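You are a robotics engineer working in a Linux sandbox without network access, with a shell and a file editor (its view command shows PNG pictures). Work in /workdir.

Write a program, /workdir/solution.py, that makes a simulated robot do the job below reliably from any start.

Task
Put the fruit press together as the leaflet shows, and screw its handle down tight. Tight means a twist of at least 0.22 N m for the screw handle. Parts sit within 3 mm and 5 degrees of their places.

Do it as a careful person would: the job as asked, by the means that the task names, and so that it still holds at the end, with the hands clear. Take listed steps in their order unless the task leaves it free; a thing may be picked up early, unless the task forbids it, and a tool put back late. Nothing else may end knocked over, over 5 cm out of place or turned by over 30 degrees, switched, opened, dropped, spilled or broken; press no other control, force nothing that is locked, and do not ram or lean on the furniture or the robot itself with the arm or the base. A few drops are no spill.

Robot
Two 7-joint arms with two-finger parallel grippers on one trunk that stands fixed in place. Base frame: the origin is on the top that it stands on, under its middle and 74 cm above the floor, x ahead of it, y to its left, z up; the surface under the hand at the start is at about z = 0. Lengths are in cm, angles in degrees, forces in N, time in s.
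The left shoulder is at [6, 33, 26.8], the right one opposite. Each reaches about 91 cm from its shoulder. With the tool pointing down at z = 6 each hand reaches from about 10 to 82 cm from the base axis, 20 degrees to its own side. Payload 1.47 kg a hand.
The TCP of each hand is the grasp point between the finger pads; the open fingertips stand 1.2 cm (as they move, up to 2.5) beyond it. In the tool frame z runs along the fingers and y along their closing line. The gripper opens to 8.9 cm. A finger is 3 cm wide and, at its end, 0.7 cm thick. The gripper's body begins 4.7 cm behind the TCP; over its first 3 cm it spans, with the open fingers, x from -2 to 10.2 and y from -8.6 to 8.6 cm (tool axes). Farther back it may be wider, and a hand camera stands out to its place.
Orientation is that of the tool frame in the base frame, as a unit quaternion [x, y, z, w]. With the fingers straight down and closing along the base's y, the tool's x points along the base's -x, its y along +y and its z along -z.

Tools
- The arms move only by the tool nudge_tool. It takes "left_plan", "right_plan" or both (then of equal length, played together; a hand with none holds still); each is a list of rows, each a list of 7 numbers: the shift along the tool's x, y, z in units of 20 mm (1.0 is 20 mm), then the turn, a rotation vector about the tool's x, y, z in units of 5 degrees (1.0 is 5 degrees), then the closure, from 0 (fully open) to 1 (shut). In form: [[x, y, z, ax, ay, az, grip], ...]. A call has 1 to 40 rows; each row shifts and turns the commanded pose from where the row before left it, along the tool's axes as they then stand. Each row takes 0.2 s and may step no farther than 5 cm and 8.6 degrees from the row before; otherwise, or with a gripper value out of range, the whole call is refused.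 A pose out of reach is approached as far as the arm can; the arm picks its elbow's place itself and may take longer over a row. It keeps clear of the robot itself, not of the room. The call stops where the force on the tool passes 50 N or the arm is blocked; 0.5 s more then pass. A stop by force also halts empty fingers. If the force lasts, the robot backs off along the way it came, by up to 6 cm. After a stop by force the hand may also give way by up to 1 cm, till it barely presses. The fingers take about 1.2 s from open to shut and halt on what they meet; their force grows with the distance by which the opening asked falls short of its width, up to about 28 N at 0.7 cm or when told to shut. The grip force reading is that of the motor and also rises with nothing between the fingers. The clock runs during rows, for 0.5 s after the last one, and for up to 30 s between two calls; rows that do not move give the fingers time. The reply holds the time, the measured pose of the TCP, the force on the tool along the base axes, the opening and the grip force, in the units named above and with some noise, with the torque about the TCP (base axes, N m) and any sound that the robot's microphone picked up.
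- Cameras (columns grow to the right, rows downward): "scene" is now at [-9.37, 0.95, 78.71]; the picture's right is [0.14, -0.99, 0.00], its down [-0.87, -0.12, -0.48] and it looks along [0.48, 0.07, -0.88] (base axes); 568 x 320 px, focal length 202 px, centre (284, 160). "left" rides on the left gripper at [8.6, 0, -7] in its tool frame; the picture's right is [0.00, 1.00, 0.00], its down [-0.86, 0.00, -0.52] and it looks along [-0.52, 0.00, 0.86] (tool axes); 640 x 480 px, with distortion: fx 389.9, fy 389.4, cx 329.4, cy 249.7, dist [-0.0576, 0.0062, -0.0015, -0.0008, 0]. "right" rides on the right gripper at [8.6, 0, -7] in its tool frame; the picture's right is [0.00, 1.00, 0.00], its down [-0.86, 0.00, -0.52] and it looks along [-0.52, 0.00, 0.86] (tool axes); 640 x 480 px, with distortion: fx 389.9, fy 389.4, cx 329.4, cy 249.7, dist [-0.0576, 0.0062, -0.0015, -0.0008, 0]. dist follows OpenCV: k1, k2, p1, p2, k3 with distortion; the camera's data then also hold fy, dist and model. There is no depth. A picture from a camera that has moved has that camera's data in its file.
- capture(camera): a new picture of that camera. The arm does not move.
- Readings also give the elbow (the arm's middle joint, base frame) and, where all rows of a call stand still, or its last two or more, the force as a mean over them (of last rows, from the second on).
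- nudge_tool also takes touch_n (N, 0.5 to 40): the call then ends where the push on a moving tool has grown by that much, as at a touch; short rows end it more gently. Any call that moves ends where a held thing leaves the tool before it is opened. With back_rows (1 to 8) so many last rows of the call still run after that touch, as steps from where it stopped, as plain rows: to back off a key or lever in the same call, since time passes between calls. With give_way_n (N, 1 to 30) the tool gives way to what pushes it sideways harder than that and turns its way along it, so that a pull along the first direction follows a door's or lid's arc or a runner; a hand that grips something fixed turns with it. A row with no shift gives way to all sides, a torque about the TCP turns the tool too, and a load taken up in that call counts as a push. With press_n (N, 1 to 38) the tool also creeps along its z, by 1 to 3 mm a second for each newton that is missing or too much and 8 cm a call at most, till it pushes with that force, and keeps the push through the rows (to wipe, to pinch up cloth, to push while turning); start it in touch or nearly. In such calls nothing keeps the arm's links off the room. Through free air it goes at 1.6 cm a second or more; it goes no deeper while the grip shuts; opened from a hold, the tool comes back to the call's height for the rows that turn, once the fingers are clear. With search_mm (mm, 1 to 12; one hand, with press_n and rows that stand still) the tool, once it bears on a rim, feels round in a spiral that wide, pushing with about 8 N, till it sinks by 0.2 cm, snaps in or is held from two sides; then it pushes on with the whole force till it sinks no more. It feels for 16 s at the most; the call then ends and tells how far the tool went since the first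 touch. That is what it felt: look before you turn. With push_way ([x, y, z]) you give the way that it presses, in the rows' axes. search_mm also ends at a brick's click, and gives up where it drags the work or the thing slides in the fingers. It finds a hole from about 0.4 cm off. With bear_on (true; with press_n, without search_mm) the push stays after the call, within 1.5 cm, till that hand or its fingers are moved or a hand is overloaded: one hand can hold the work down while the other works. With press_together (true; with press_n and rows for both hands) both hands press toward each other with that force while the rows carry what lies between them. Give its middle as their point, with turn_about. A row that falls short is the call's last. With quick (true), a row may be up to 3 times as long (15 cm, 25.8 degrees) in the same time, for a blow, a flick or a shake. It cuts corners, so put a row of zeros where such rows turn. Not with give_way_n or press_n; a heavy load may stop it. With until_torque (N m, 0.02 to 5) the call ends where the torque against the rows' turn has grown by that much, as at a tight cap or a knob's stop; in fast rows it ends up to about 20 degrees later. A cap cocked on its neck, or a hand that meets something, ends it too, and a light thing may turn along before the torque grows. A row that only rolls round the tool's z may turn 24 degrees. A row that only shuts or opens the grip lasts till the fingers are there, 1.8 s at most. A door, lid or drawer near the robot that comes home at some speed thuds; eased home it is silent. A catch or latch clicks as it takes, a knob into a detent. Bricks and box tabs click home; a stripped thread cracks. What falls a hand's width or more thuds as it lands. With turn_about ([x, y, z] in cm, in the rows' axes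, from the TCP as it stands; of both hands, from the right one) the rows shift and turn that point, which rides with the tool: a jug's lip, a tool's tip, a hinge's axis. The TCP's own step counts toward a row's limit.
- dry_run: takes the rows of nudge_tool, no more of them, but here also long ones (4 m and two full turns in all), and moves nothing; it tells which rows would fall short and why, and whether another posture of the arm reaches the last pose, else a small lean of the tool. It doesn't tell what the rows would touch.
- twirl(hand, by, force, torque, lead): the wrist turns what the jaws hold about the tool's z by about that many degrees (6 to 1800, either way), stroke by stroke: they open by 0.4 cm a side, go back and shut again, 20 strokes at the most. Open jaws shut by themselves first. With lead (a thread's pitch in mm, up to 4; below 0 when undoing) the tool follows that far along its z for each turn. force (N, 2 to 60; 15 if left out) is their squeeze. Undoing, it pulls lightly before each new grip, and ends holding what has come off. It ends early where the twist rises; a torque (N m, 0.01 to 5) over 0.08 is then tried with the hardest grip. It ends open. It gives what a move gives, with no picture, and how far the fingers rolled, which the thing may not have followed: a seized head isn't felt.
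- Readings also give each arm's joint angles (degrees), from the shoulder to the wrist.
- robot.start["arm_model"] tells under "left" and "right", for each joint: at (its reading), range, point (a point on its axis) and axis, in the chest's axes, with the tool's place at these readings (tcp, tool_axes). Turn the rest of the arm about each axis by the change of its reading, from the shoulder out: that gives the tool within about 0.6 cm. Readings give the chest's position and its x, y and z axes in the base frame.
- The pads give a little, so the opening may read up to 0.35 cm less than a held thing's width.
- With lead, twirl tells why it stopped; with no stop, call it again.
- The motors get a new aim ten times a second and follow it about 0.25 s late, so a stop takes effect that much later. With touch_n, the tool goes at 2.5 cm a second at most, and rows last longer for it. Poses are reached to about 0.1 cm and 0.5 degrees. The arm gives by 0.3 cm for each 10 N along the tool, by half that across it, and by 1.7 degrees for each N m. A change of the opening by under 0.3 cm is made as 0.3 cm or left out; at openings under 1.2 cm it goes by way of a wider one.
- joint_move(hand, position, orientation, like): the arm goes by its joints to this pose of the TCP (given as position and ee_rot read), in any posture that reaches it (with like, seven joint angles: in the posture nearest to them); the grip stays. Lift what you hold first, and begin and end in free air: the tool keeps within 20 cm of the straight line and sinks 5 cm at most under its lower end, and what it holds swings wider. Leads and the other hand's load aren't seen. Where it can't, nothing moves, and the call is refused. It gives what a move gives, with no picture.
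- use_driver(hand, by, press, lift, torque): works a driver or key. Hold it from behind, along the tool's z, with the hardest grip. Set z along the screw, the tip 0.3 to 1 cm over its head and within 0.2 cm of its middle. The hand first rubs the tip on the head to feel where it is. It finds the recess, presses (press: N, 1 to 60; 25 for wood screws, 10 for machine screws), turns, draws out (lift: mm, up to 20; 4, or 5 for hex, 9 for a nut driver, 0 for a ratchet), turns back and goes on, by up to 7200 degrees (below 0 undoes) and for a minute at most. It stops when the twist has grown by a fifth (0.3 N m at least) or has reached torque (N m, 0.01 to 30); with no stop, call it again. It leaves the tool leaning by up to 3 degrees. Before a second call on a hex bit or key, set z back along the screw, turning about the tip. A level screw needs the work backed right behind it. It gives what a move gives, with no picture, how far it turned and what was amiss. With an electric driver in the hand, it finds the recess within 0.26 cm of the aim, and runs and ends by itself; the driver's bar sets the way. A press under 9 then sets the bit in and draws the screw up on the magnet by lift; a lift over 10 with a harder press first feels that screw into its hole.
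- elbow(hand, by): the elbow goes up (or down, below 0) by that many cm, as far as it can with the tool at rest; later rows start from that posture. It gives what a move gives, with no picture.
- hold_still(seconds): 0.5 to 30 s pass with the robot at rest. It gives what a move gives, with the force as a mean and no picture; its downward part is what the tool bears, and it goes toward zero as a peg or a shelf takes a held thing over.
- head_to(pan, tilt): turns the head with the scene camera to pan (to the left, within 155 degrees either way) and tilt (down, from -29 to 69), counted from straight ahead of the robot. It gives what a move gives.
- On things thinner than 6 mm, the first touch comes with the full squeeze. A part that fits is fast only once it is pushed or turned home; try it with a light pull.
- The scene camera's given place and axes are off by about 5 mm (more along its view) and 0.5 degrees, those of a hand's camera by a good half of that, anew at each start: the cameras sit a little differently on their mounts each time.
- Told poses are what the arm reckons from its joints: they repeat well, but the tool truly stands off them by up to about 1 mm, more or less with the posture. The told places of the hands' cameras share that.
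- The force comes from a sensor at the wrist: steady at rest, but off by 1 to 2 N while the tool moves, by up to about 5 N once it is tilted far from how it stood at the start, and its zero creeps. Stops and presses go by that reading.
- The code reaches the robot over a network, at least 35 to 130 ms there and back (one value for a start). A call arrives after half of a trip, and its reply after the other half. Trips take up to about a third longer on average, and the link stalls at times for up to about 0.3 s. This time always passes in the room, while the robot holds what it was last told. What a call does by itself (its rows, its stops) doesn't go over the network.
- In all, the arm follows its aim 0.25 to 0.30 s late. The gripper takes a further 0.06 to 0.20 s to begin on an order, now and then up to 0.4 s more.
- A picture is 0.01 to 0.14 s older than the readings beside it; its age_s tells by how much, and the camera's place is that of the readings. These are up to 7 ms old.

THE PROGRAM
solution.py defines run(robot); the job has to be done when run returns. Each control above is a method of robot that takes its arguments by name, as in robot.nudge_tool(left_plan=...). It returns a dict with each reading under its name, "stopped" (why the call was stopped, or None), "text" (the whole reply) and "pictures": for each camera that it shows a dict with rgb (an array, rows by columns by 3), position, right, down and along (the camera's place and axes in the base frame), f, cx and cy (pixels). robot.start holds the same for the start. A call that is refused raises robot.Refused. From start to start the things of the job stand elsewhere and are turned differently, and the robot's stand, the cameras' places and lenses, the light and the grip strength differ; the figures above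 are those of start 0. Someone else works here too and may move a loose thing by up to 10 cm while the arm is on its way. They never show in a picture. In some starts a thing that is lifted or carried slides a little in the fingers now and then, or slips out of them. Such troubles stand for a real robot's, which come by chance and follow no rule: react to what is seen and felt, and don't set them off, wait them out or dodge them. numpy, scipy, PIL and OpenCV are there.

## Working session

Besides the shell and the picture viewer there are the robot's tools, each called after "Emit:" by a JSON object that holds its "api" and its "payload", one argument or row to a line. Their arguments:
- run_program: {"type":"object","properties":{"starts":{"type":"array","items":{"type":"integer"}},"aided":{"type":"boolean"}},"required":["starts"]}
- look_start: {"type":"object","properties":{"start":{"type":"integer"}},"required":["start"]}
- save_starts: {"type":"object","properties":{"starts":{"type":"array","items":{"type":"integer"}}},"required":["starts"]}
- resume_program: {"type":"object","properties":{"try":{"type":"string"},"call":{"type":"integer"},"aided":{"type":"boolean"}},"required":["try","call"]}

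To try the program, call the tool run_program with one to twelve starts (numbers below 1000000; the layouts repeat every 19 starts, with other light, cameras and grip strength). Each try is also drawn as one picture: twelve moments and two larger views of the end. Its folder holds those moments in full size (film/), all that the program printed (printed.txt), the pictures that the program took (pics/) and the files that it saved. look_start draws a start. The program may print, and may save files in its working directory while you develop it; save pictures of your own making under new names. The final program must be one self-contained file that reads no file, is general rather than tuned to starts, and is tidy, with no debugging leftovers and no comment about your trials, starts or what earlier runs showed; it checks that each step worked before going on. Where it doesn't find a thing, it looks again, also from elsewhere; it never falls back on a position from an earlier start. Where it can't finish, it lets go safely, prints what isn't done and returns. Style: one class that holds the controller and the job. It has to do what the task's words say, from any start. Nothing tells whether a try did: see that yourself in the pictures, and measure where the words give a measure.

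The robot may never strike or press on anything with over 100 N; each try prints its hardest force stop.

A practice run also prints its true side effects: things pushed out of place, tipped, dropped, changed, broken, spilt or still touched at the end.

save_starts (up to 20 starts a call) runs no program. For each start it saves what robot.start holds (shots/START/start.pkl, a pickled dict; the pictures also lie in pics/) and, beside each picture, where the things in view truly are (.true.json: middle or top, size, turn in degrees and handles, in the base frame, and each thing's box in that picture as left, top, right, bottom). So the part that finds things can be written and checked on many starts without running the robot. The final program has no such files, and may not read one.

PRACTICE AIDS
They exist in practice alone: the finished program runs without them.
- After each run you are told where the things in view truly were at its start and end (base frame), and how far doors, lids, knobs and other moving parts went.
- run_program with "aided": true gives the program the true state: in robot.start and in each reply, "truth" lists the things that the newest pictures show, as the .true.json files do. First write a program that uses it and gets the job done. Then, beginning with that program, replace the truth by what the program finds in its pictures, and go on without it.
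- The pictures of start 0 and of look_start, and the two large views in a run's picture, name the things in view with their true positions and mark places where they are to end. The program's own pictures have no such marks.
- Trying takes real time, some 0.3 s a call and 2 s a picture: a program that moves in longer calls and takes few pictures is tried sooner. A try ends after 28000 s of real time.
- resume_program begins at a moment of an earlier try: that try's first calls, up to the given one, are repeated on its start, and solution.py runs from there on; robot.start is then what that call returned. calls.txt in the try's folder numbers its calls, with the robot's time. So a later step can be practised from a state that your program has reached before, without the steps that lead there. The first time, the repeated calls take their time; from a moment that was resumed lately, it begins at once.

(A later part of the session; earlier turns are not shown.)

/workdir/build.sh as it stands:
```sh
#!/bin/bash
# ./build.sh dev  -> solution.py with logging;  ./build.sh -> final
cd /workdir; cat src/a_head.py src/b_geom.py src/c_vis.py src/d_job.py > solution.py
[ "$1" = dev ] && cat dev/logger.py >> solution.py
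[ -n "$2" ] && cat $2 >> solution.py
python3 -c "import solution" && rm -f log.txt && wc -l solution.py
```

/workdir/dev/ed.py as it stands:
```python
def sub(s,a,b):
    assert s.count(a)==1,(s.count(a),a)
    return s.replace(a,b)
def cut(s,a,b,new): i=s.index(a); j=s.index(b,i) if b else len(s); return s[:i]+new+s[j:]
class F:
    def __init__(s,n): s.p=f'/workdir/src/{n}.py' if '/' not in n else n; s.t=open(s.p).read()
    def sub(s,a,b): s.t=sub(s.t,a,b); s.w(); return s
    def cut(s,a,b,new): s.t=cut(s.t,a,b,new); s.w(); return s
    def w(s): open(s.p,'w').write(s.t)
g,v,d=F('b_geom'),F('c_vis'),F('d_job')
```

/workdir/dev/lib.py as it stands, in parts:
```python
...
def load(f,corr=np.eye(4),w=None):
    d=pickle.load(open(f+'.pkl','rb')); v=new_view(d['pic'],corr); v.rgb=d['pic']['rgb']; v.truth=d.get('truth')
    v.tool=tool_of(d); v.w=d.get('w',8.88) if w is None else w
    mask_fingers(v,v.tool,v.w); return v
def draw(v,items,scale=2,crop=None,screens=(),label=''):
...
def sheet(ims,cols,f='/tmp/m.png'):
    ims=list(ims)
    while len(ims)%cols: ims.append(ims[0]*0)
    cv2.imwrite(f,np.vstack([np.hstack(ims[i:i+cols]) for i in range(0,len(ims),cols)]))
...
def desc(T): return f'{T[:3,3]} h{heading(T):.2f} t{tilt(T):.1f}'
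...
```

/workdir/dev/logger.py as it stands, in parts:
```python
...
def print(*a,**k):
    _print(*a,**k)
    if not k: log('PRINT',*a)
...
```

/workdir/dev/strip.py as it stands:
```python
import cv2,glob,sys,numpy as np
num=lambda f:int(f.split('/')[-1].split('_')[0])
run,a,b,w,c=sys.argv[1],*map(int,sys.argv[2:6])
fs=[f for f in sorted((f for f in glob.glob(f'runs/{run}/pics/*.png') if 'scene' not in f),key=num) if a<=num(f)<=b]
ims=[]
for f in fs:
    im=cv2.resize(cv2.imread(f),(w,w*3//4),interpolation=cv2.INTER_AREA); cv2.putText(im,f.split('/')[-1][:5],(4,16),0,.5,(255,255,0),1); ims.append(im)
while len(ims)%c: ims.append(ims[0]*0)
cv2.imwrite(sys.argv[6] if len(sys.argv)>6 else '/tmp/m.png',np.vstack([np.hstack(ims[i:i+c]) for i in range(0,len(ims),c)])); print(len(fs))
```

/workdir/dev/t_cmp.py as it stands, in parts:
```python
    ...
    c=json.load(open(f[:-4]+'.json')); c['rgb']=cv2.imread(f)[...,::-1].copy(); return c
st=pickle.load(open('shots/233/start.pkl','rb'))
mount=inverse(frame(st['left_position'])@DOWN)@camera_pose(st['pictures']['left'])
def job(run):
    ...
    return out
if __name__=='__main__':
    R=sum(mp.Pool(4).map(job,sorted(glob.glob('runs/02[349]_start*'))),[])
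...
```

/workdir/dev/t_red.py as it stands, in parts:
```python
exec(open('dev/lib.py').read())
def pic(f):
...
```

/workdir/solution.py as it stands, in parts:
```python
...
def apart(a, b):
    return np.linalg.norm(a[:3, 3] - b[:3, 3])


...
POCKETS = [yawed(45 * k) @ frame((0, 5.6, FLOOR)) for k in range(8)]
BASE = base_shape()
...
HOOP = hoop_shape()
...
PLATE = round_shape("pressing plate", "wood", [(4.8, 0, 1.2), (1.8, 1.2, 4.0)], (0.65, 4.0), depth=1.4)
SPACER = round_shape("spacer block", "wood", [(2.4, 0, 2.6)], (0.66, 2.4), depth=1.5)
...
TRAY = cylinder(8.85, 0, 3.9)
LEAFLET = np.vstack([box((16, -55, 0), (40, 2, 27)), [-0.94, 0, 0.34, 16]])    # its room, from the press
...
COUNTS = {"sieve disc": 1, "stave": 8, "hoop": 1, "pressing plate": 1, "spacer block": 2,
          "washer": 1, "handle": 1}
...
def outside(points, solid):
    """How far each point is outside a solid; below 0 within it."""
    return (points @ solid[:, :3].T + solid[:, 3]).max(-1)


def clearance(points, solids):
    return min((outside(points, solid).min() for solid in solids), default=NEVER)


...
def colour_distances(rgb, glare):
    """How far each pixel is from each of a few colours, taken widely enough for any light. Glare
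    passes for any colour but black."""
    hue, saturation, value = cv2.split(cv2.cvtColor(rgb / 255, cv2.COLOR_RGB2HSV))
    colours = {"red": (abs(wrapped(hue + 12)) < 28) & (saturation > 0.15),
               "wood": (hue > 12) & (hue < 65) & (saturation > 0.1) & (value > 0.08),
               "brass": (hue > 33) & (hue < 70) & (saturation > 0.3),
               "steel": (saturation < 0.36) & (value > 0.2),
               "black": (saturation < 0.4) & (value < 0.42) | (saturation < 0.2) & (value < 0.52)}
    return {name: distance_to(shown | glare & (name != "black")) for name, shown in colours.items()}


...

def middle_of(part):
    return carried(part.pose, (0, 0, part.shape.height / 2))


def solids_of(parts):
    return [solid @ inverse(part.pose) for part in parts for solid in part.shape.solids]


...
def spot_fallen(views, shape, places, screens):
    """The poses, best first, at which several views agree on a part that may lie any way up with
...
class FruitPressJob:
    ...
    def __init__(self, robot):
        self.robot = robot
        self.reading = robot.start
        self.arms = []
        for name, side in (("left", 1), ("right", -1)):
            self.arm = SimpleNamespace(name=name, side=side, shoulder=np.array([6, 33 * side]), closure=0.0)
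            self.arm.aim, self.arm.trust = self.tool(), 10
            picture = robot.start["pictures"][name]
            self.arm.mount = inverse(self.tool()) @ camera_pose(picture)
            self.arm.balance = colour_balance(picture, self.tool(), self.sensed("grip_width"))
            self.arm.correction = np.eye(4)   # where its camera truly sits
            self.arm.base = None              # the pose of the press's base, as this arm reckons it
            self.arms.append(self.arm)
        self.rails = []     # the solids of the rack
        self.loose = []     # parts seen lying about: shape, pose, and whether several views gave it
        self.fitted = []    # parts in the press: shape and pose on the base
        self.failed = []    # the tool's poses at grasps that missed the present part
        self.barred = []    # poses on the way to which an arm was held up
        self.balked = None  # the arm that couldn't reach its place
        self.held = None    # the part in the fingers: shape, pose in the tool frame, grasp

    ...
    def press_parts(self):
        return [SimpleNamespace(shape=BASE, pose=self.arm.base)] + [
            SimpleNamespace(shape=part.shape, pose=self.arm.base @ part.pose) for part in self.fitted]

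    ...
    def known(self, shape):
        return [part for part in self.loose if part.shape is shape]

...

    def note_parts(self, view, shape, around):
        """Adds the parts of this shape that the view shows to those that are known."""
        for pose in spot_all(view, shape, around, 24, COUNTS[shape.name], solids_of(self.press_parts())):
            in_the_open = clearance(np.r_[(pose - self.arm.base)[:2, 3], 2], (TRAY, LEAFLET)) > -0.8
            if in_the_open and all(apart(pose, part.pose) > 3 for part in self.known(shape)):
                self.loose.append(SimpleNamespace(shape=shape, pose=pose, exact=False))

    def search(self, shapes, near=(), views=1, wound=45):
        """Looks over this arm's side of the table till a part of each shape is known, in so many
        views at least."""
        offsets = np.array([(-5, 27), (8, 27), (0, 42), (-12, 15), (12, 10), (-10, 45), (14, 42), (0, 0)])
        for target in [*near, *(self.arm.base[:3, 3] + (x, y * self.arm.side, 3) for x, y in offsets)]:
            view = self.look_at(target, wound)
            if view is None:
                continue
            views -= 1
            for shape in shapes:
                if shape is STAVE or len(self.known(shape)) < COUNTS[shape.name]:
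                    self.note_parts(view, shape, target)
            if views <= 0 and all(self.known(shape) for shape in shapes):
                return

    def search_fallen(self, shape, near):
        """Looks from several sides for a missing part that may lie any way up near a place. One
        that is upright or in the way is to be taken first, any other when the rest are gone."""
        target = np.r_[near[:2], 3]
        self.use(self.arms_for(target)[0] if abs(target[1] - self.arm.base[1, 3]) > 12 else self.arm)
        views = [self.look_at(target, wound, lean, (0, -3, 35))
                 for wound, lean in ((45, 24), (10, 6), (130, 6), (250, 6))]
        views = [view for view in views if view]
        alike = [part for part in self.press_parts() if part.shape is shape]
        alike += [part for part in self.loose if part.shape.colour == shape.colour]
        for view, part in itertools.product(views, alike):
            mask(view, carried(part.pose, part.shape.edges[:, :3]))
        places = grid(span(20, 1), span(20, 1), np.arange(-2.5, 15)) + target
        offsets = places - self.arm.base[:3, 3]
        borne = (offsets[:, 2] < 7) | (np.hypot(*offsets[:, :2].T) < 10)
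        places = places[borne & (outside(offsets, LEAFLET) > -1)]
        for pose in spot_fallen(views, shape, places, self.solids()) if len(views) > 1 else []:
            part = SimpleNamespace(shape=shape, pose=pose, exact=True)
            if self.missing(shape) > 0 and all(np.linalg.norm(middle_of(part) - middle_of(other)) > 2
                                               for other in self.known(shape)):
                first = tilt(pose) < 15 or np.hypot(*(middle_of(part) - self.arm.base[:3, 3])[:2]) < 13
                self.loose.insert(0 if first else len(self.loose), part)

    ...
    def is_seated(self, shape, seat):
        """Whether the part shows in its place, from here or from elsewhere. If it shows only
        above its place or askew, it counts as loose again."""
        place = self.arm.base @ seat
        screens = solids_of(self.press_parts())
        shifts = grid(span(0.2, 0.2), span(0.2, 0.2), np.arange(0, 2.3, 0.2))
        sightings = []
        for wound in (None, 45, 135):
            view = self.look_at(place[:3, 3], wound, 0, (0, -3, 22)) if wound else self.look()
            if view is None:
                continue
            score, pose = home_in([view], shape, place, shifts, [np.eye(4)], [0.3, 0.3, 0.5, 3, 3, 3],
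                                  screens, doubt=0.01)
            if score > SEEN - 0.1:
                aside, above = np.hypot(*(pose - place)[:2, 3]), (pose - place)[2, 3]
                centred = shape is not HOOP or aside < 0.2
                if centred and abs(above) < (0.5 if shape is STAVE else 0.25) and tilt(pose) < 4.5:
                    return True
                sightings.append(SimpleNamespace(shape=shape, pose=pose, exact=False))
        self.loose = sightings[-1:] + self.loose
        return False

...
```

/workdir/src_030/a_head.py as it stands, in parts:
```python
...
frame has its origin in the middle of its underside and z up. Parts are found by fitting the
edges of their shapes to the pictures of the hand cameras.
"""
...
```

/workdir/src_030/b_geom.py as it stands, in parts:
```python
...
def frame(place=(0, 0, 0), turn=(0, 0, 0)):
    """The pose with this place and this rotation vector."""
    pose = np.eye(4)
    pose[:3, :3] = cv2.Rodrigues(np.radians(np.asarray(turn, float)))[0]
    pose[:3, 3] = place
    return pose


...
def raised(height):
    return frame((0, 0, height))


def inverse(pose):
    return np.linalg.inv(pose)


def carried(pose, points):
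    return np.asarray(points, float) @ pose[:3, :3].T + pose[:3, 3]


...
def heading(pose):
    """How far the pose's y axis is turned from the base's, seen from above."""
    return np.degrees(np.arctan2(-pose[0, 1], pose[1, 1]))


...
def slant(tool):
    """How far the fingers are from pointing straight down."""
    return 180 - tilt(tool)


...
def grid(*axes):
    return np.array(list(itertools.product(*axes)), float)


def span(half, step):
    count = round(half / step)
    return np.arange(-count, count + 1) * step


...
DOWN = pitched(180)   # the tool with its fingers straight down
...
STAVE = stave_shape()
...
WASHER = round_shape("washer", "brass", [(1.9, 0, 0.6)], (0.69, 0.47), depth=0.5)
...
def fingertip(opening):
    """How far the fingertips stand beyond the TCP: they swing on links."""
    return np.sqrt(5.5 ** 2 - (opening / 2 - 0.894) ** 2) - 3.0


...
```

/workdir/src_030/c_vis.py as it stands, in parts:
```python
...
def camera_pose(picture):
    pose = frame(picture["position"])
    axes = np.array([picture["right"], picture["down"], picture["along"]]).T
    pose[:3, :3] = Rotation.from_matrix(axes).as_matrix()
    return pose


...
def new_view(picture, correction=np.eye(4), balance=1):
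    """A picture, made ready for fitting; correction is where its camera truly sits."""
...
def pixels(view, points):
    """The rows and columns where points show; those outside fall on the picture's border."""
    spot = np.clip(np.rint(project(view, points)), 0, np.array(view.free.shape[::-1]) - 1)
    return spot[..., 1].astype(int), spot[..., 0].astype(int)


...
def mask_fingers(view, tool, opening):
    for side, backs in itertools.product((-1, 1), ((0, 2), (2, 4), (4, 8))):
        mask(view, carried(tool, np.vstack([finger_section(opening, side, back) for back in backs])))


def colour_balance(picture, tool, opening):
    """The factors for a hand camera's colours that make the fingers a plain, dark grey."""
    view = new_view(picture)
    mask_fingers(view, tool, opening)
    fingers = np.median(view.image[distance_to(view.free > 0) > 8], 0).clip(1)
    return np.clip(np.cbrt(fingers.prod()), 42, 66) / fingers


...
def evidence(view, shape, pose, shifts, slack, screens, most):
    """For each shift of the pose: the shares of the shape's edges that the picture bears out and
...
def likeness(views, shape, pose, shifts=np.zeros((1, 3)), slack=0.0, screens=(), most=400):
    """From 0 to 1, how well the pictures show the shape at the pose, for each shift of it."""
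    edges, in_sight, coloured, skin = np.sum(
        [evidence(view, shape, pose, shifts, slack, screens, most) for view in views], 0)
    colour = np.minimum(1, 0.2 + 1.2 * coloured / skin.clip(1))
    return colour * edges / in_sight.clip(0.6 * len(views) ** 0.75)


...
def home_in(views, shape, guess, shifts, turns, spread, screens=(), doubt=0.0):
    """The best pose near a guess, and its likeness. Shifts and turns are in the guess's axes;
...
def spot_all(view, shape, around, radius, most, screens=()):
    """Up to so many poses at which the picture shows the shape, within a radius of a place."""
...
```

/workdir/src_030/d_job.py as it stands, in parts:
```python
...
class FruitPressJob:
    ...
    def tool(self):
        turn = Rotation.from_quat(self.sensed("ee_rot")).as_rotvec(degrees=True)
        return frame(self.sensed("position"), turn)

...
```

View /tmp/m.png

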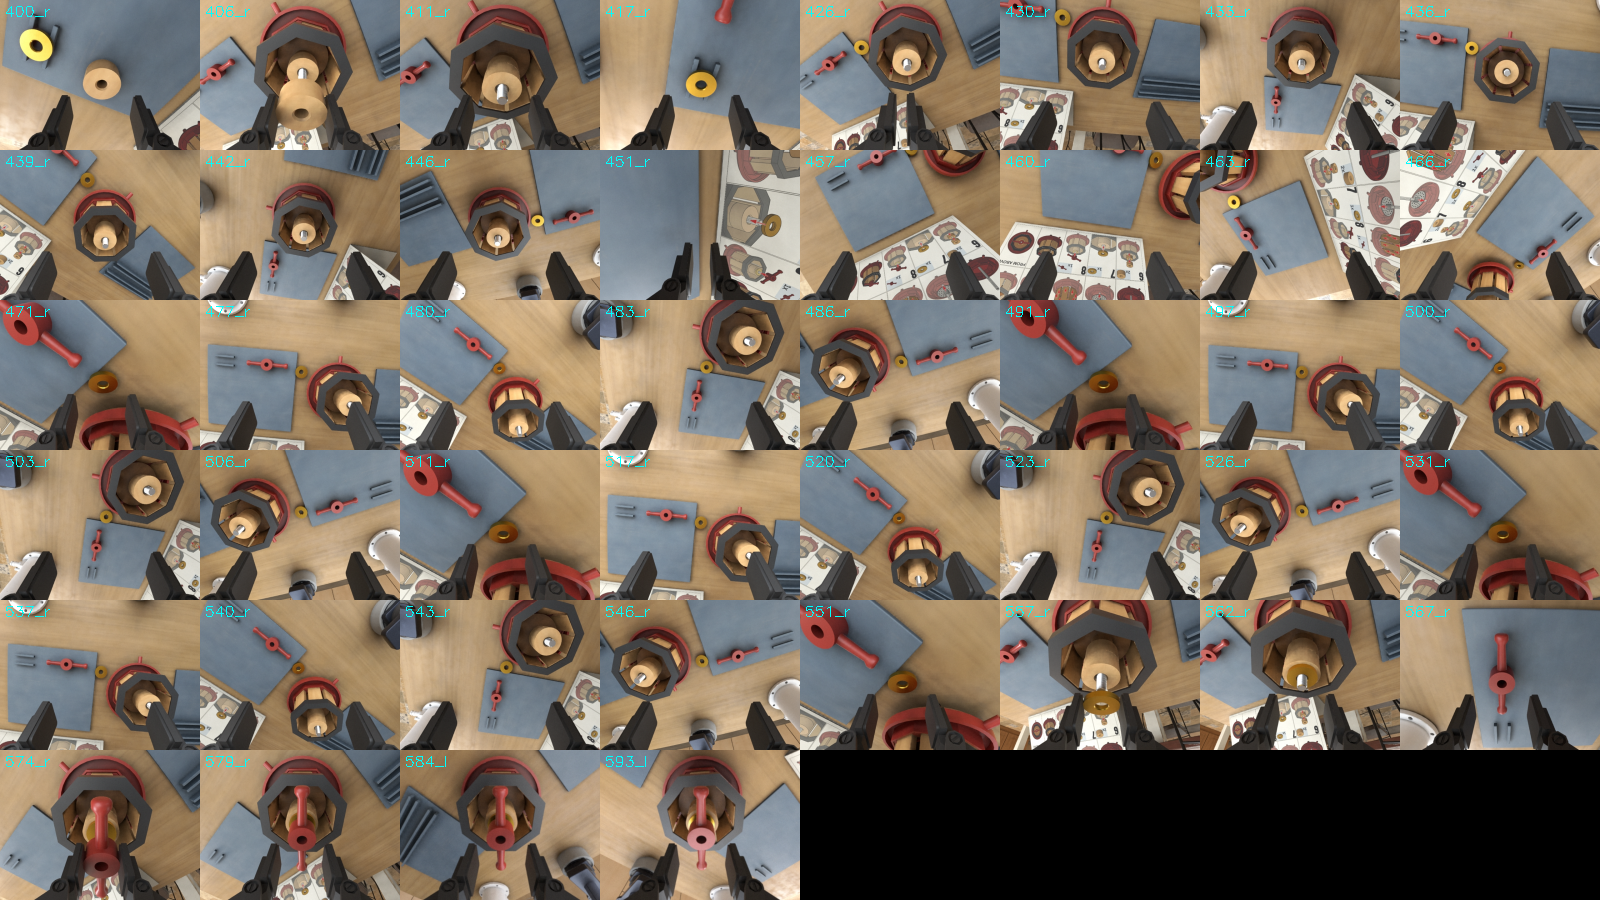

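```bash
cd /workdir; cat > dev/t_306.py <<'E'
exec(open('dev/lib.py').read())
def pic(f):
    c=json.load(open(f[:-4]+'.json')); c['rgb']=cv2.imread(f)[...,::-1].copy(); return c
st=pickle.load(open('shots/233/start.pkl','rb'))
mount=inverse(frame(st['left_position'])@DOWN)@camera_pose(st['pictures']['left'])
def view(run,n,h,w=8.88,bal=True):
    p0=pic(f'runs/{run}/pics/000_{h}.png'); b=colour_balance(p0,camera_pose(p0)@inverse(mount),8.88)
    p=pic(f'runs/{run}/pics/{n:03d}_{h}.png'); v=new_view(p,balance=b if bal else 1); v.rgb=p['rgb']; v.tool=camera_pose(p)@inverse(mount); mask_fingers(v,v.tool,w); v.b=b; return v
if __name__=='__main__':
  for n in (471,491,511,531,551):
   for bal in (0,1):
    v=view('031_start306',n,'right',5,bal); g=v.tool@raised(4+fingertip(3.8)); g=frame((*g[:2,3],0))
    s,T=home_in([v],WASHER,g,grid(span(1.2,.2),span(1.2,.2),[0]),[np.eye(4)],[1,1,.2,.5,.5,10])
    e=evidence(v,WASHER,T,np.zeros((1,3)),0,(),400)
    hsv=cv2.cvtColor(np.float32(v.image[pixels(v,carried(T,WASHER.skin))][None]/255),cv2.COLOR_RGB2HSV)[0]
    print(n,bal,round(s,2),desc(T),np.round(np.ravel(e),2),'hue',np.round(np.percentile(hsv[:,0],(0,50,100))),'sat',np.round(np.percentile(hsv[:,1],(0,50,100)),2))
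  print(v.b)
  hsv=cv2.cvtColor(v.image/255,cv2.COLOR_RGB2HSV); print('table',hsv[100:200,500:600].reshape(-1,3).mean(0))
E
python3 dev/t_306.py
cat > dev/t_st.py <<'E'
__name__='x'; exec(open('dev/t_306.py').read())
num=lambda f:int(f.split('/')[-1].split('_')[0])
ims=[]
for run in ('030_start256','031_start307','031_start309'):
    for f in sorted(glob.glob(f'runs/{run}/pics/*_left.png'),key=num)[6:8]:
        for bal in (0,1):
            v=view(run,num(f),'left',8.88,bal); cam=v.pose; c=cam[:3,3]-cam[:3,2]*cam[2,3]/cam[2,2]
            ps=spot_all(v,STAVE,c,24,8); print(run,num(f),bal,np.round(v.b,2),[(round(q[0,3]),round(q[1,3]),round(heading(q)),round(float(likeness([v],STAVE,q)[0]),2)) for q in ps])
            im=draw(v,[(STAVE,q) for q in ps],1); im[v.colours['wood']>0]//=3; ims.append(cv2.resize(im,(400,300),interpolation=cv2.INTER_AREA))
sheet(ims,4)
E
python3 dev/t_st.py
```

```text
471 0 0.18 [27.298 -8.821  0.021] h0.00 t0.1 [ 0.23  1.    5.   10.  ] hue [21. 33. 38.] sat [0.82 0.87 0.94]
471 1 0.17 [27.314 -9.04   0.079] h0.01 t0.0 [ 0.18  1.    6.   10.  ] hue [22. 34. 64.] sat [0.38 0.85 0.93]
491 0 0.15 [27.612 -9.188  0.022] h0.01 t0.1 [ 0.23  1.    4.   10.  ] hue [22. 32. 47.] sat [0.63 0.86 0.95]
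491 1 0.18 [27.619 -9.178 -0.003] h0.02 t0.1 [ 0.23  1.    5.   10.  ] hue [22. 33. 50.] sat [0.61 0.83 0.94]
511 0 0.2 [27.281 -8.886  0.056] h-0.00 t0.0 [ 0.25  1.    5.   10.  ] hue [21. 34. 40.] sat [0.7  0.87 0.93]
511 1 0.23 [27.571 -8.918  0.068] h-0.01 t0.0 [ 0.41  1.    3.   10.  ] hue [21. 31. 38.] sat [0.8  0.9  0.97]
531 0 0.17 [27.599 -8.908  0.046] h-0.01 t0.1 [ 0.38  1.    2.   10.  ] hue [20. 29. 36.] sat [0.81 0.9  0.98]
531 1 0.25 [27.585 -8.865  0.01 ] h0.01 t0.1 [ 0.37  1.    4.   10.  ] hue [20. 30. 37.] sat [0.81 0.89 0.98]
551 0 0.26 [27.636 -8.863  0.007] h0.02 t0.1 [ 0.46  1.    3.   10.  ] hue [21. 30. 34.] sat [0.82 0.88 0.95]
551 1 0.26 [27.523 -8.916  0.107] h0.00 t0.0 [ 0.38  1.    4.   10.  ] hue [21. 31. 38.] sat [0.79 0.88 0.95]
[0.969 1.001 1.031]
table [36.828  0.39   0.636]
030_start256 59 0 [1.06 0.99 0.95] [(46, 20, 89, 0.8), (46, 27, -88, 0.74), (41, 20, 88, 0.72)]
030_start256 59 1 [1.06 0.99 0.95] [(46, 20, 89, 0.8), (46, 27, -88, 0.74), (41, 20, 88, 0.72)]
030_start256 63 0 [1.06 0.99 0.95] [(41, 20, 90, 0.92), (46, 20, 89, 0.91), (41, 14, 89, 0.89), (41, 27, 87, 0.86), (46, 14, 89, 0.85), (46, 27, 88, 0.83), (42, 33, 88, 0.83), (46, 33, -93, 0.8)]
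030_start256 63 1 [1.06 0.99 0.95] [(41, 20, 90, 0.92), (46, 20, 89, 0.9), (41, 14, 89, 0.89), (41, 27, 87, 0.86), (46, 14, 90, 0.85), (42, 33, 87, 0.83), (46, 27, 88, 0.82), (46, 33, -93, 0.8)]
031_start307 59 0 [0.97 1.   1.03] [(47, 22, 91, 0.82), (42, 22, -89, 0.74), (47, 29, -84, 0.69), (42, 29, -90, 0.65), (42, 16, -89, 0.68), (46, 36, -91, 0.62)]
031_start307 59 1 [0.97 1.   1.03] [(47, 22, 91, 0.81), (42, 22, -89, 0.73), (42, 16, -89, 0.68), (42, 29, -90, 0.65), (46, 29, -77, 0.61), (46, 36, -91, 0.62)]
031_start307 63 0 [0.97 1.   1.03] [(47, 23, 91, 0.94), (47, 16, 91, 0.89), (46, 36, -90, 0.87), (46, 29, 89, 0.85), (42, 16, -89, 0.82), (41, 36, -90, 0.76), (42, 22, 90, 0.76), (41, 29, -90, 0.76)]
031_start307 63 1 [0.97 1.   1.03] [(47, 23, 91, 0.93), (47, 16, 91, 0.89), (46, 36, -90, 0.89), (46, 29, 89, 0.85), (42, 16, -89, 0.82), (42, 22, 90, 0.77), (41, 29, -90, 0.76), (41, 36, -90, 0.76)]
031_start309 60 0 [1.   1.05 1.02] [(35, 54, -86, 0.77), (31, 47, -86, 0.76), (36, 47, -86, 0.75), (31, 40, -86, 0.76), (35, 60, -87, 0.67)]
031_start309 60 1 [1.   1.05 1.02] [(35, 54, -86, 0.77), (31, 47, -86, 0.76), (36, 47, -86, 0.75), (31, 40, -86, 0.76), (35, 60, -87, 0.67)]
031_start309 65 0 [1.   1.05 1.02] [(36, 47, -86, 0.96), (31, 53, 93, 0.9), (30, 60, -87, 0.9), (31, 40, -84, 0.9), (36, 41, -85, 0.88), (35, 54, -86, 0.88), (31, 47, -86, 0.87), (35, 60, -87, 0.8)]
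031_start309 65 1 [1.   1.05 1.02] [(36, 47, -86, 0.96), (31, 53, 93, 0.9), (30, 60, -87, 0.9), (31, 40, -84, 0.9), (36, 41, -85, 0.89), (35, 54, -86, 0.88), (31, 47, -86, 0.84), (35, 60, -87, 0.8)]
```

View /tmp/m.png

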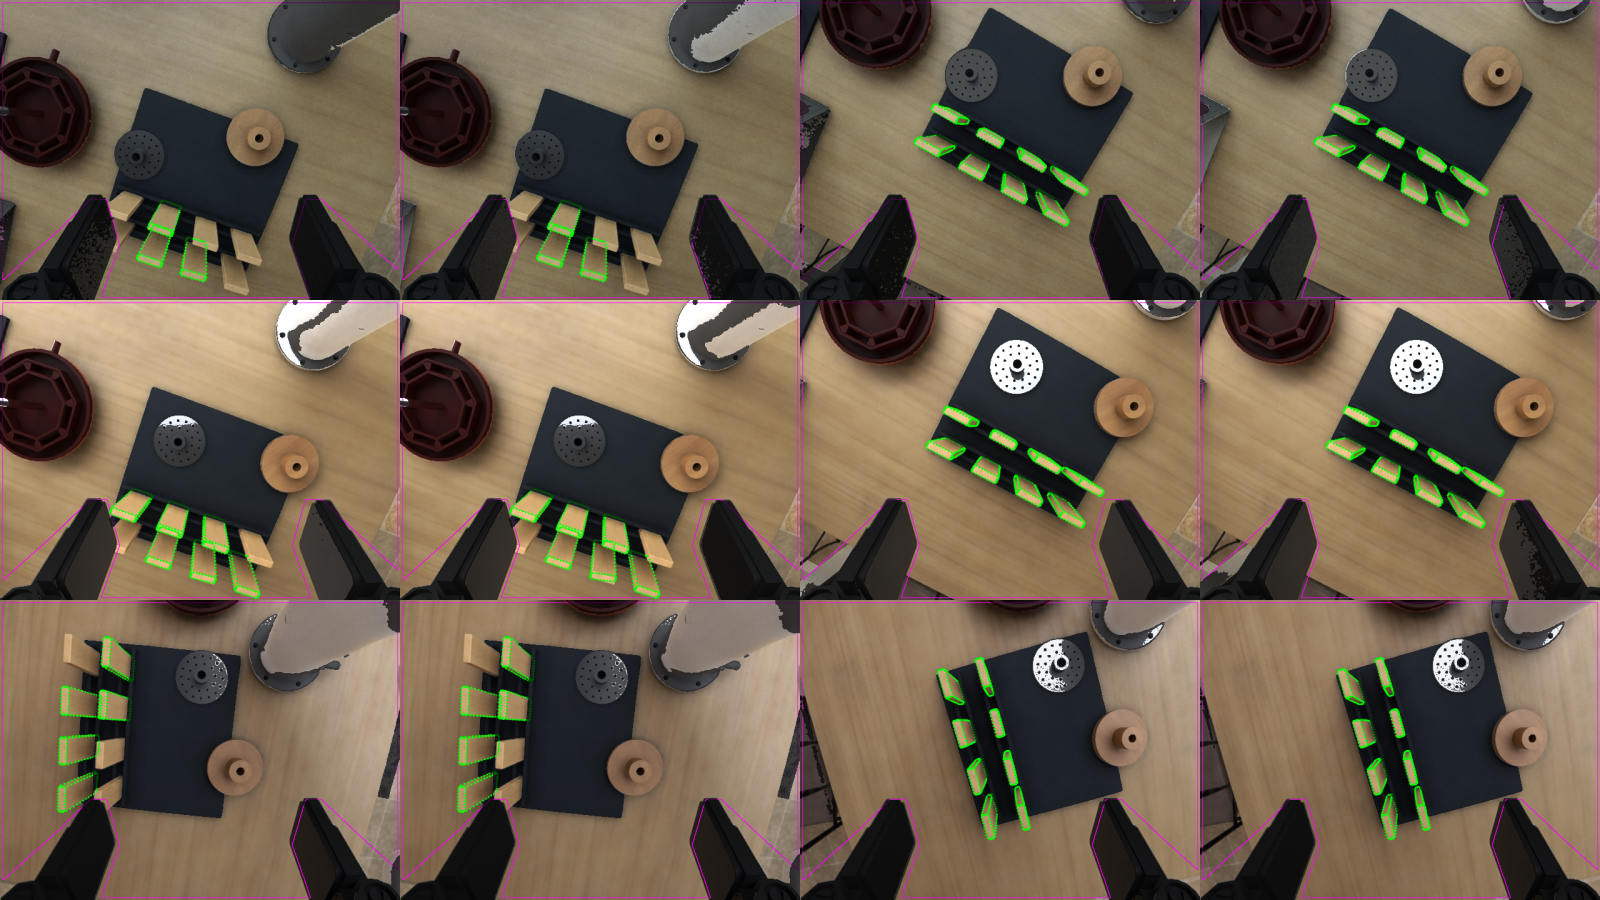

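```bash
cd /workdir; cat > dev/t_306b.py <<'E'
__name__='x'; exec(open('dev/t_306.py').read())
ims=[]
for n in (471,491,531,551):
    v=view('031_start306',n,'right',5); g=v.tool@raised(4+fingertip(3.8)); g=frame((*g[:2,3],0))
    v.colours['brass']=v.colours['wood']
    s,T=home_in([v],WASHER,g,grid(span(3,.2),span(3,.2),span(.4,.4)),[np.eye(4)],[3,3,.4,.5,.5,10])
    print(n,round(s,2),desc(T),'slant',round(slant(v.tool)),g[:3,3]); ims.append(draw(v,[(WASHER,T)],2,200,label=str(n)))
sheet(ims,4,'/tmp/m1.png')
E
python3 dev/t_306b.py; python3 dev/strip.py 031_start307 85 200 200 8 /tmp/a.png; python3 dev/strip.py 031_start309 85 200 200 8 /tmp/b.png; python3 -c "
import cv2,numpy as np
cv2.imwrite('/tmp/m.png',np.vstack([cv2.imread(f'/tmp/{n}.png') for n in ('m1','a','b')]))"
```

```text
471 0.37 [27.607 -8.914  0.05 ] h-0.00 t0.1 slant 13 [27.549 -9.02   0.   ]
491 0.45 [27.965 -8.805 -0.083] h-0.03 t0.1 slant 12 [27.616 -9.041  0.   ]
531 0.38 [27.592 -8.909  0.048] h-0.00 t0.1 slant 13 [27.551 -8.991  0.   ]
551 0.41 [27.482 -8.957  0.199] h0.01 t0.1 slant 14 [27.546 -8.912  0.   ]
19
17
```

View /tmp/m.png

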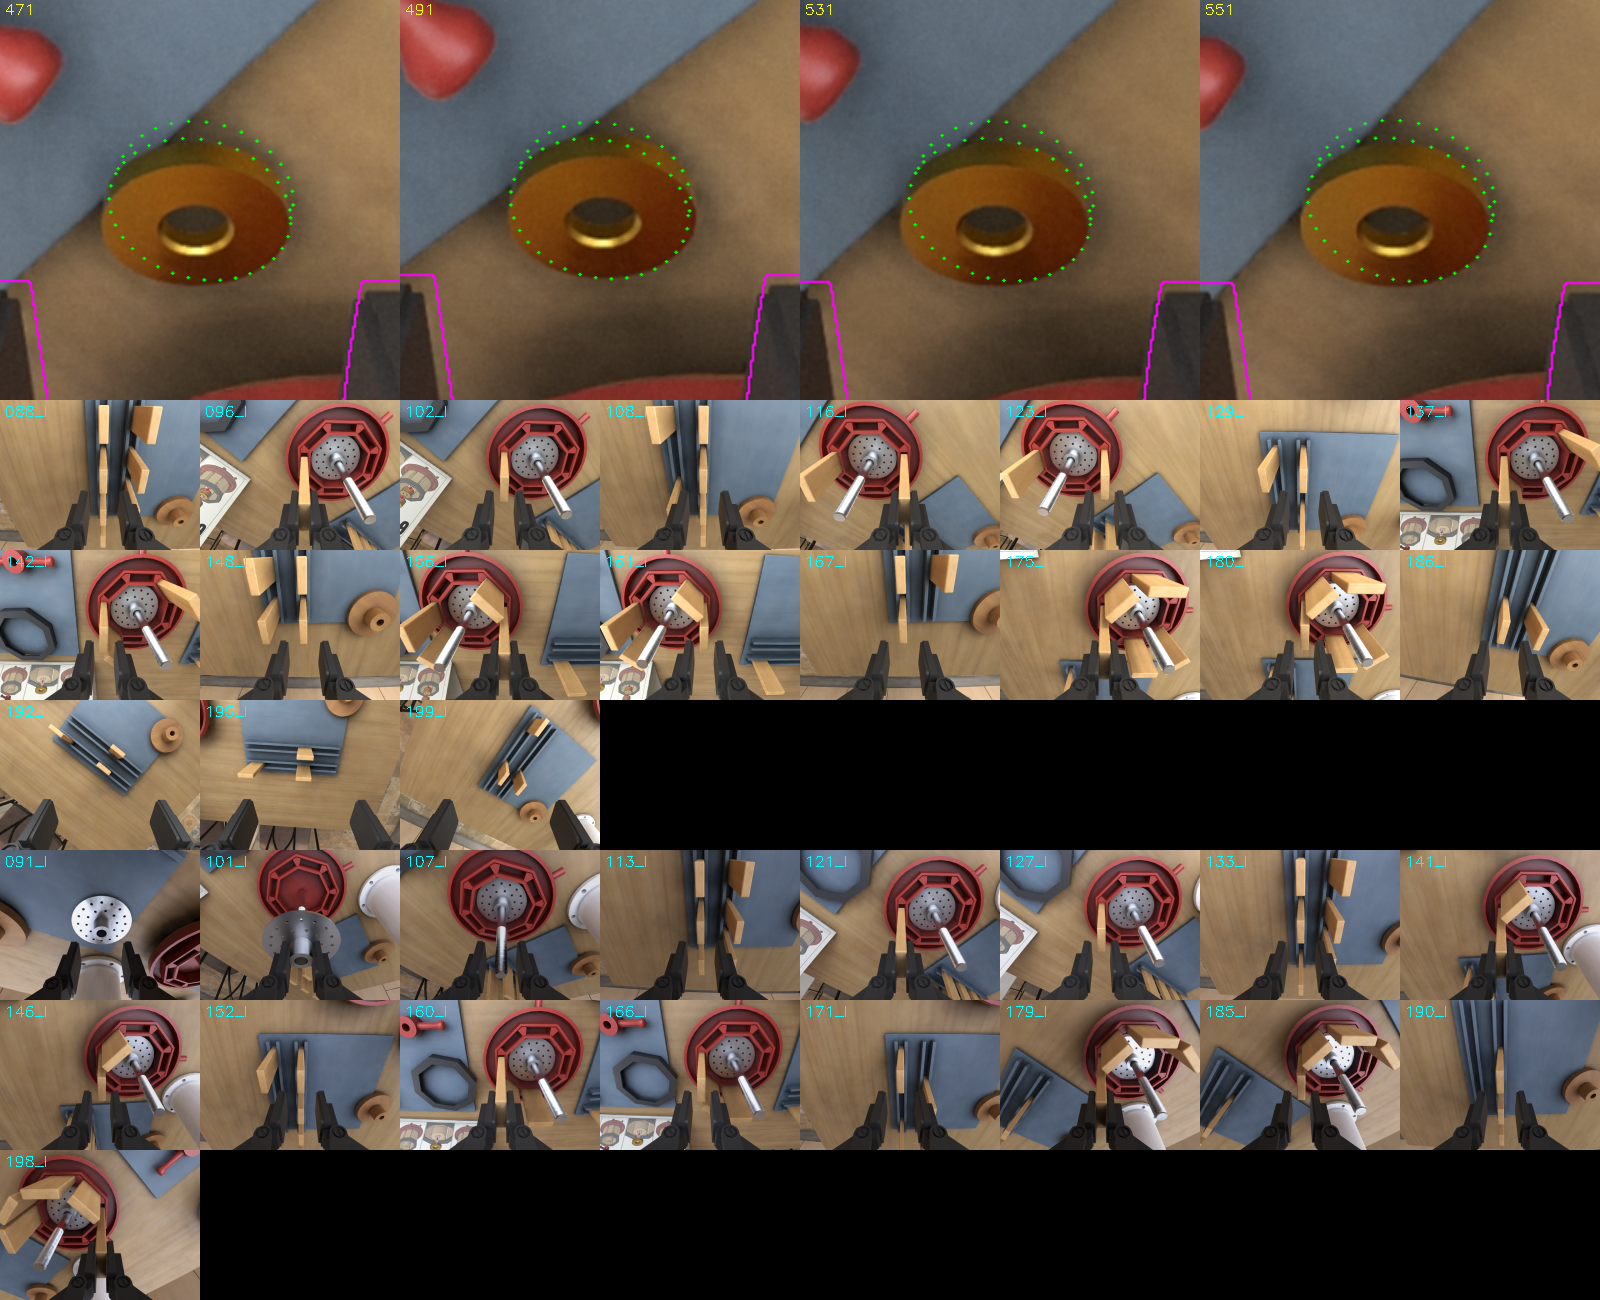

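```bash
cd /workdir; cat > dev/t_306c.py <<'E'
__name__='x'; exec(open('dev/t_306.py').read())
base=frame((32.3,2.0,0)); P=lambda s,T: SimpleNamespace(shape=s,pose=base@T)
press=[P(BASE,np.eye(4)),P(HOOP,raised(11.2)),P(PLATE,raised(5)),P(SPACER,raised(9)),P(SPACER,raised(11.6))]+[P(STAVE,p) for p in POCKETS]
for ns,hov in (((436,439,442,446),471),((457,460,463,466),471),((477,480,483,486),491),((517,520,523,526),531)):
    vs=[view('031_start306',n,'right') for n in ns]; target=np.array([30,-6 if ns[0]!=457 else -20,3])
    places = grid(span(20, 1), span(20, 1), np.arange(-2.5, 15)) + target; off=places-base[:3,3]
    places=places[((off[:,2]<7)|(np.hypot(*off[:,:2].T)<10))&(outside(off,LEAFLET)>-1)]
    t=time.time(); ps=spot_fallen(vs,WASHER,places,solids_of(press)); v=view('031_start306',hov,'right',5)
    s=home_in([v],WASHER,ps[0],grid(*[span(0.2,0.2)]*3),[np.eye(4)],[.1,.1,.1,1,1,1],solids_of(press))[0] if ps else 0
    print(ns,len(ps),ps and desc(ps[0]),'hover',round(s,2),f'{time.time()-t:.0f}s')
E
echo before; python3 dev/t_306c.py
python3 - <<'E'
exec(open('dev/ed.py').read())
v.sub('"brass": (hue > 33) & (hue < 70) & (saturation > 0.3),','"brass": (hue > np.where(saturation > 0.75, 18, 33)) & (hue < 70) & (saturation > 0.3),')
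d.cut('    def note_parts(self','    def search(self','''    def note_parts(self, view, shape, around):
        """Adds the parts of this shape that the view shows to those that are known; of two
        sightings of a part, the clearer one stands."""
        screens = solids_of(self.press_parts())
        for pose in spot_all(view, shape, around, 24, COUNTS[shape.name], screens):
            score = likeness([view], shape, pose, screens=screens)[0]
            same = [part for part in self.known(shape) if apart(pose, part.pose) < 3]
            in_the_open = clearance(np.r_[(pose - self.arm.base)[:2, 3], 2], (TRAY, LEAFLET)) > -0.8
            if in_the_open and not same:
                self.loose.append(loose_part(shape, pose, score))
            elif in_the_open and score > same[0].score:
                same[0].pose, same[0].score = pose, score

''')
d.sub('part = SimpleNamespace(shape=shape, pose=pose, exact=True)','part = loose_part(shape, pose, 1, exact=True)')
d.sub('sightings.append(SimpleNamespace(shape=shape, pose=pose, exact=False))','sightings.append(loose_part(shape, pose, score))')
d.sub('self.loose = []     # parts seen lying about: shape, pose, and whether several views gave it','self.loose = []     # parts seen lying about')
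v.sub('def middle_of(part):','''def loose_part(shape, pose, score, exact=False):
    """A part as it was seen: score tells how clearly, exact whether several views gave its pose."""
    return SimpleNamespace(shape=shape, pose=pose, score=score, exact=exact)


def middle_of(part):''')
E
echo after; python3 dev/t_306c.py; ./build.sh; awk 'length>110' solution.py; grep -n "exact=" solution.py
```

```text
before
(436, 439, 442, 446) 7 [ 46.751 -14.701   2.281] h9.82 t55.1 hover 0.06 8s
(457, 460, 463, 466) 1 [27.699 -9.192  0.718] h120.02 t11.3 hover 0.18 7s
(477, 480, 483, 486) 1 [27.592 -9.179  0.906] h139.91 t14.7 hover 0.18 8s
(517, 520, 523, 526) 2 [27.609 -9.178  0.784] h145.86 t15.9 hover 0.36 8s
after
(436, 439, 442, 446) 7 [ 46.751 -14.701   2.281] h9.82 t55.1 hover 0.06 8s
(457, 460, 463, 466) 1 [27.699 -9.192  0.718] h120.02 t11.3 hover 0.89 7s
(477, 480, 483, 486) 1 [27.592 -9.179  0.906] h139.91 t14.7 hover 0.88 9s
(517, 520, 523, 526) 2 [27.609 -9.178  0.784] h145.86 t15.9 hover 0.79 9s
1476 solution.py
430:def loose_part(shape, pose, score, exact=False):
432:    return SimpleNamespace(shape=shape, pose=pose, score=score, exact=exact)
1050:            part = loose_part(shape, pose, 1, exact=True)
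```

```bash
cd /workdir; rm -rf src_032; cp -r src src_032; cat src/*.py | cmp - solution.py
```

```text
(no output)
```

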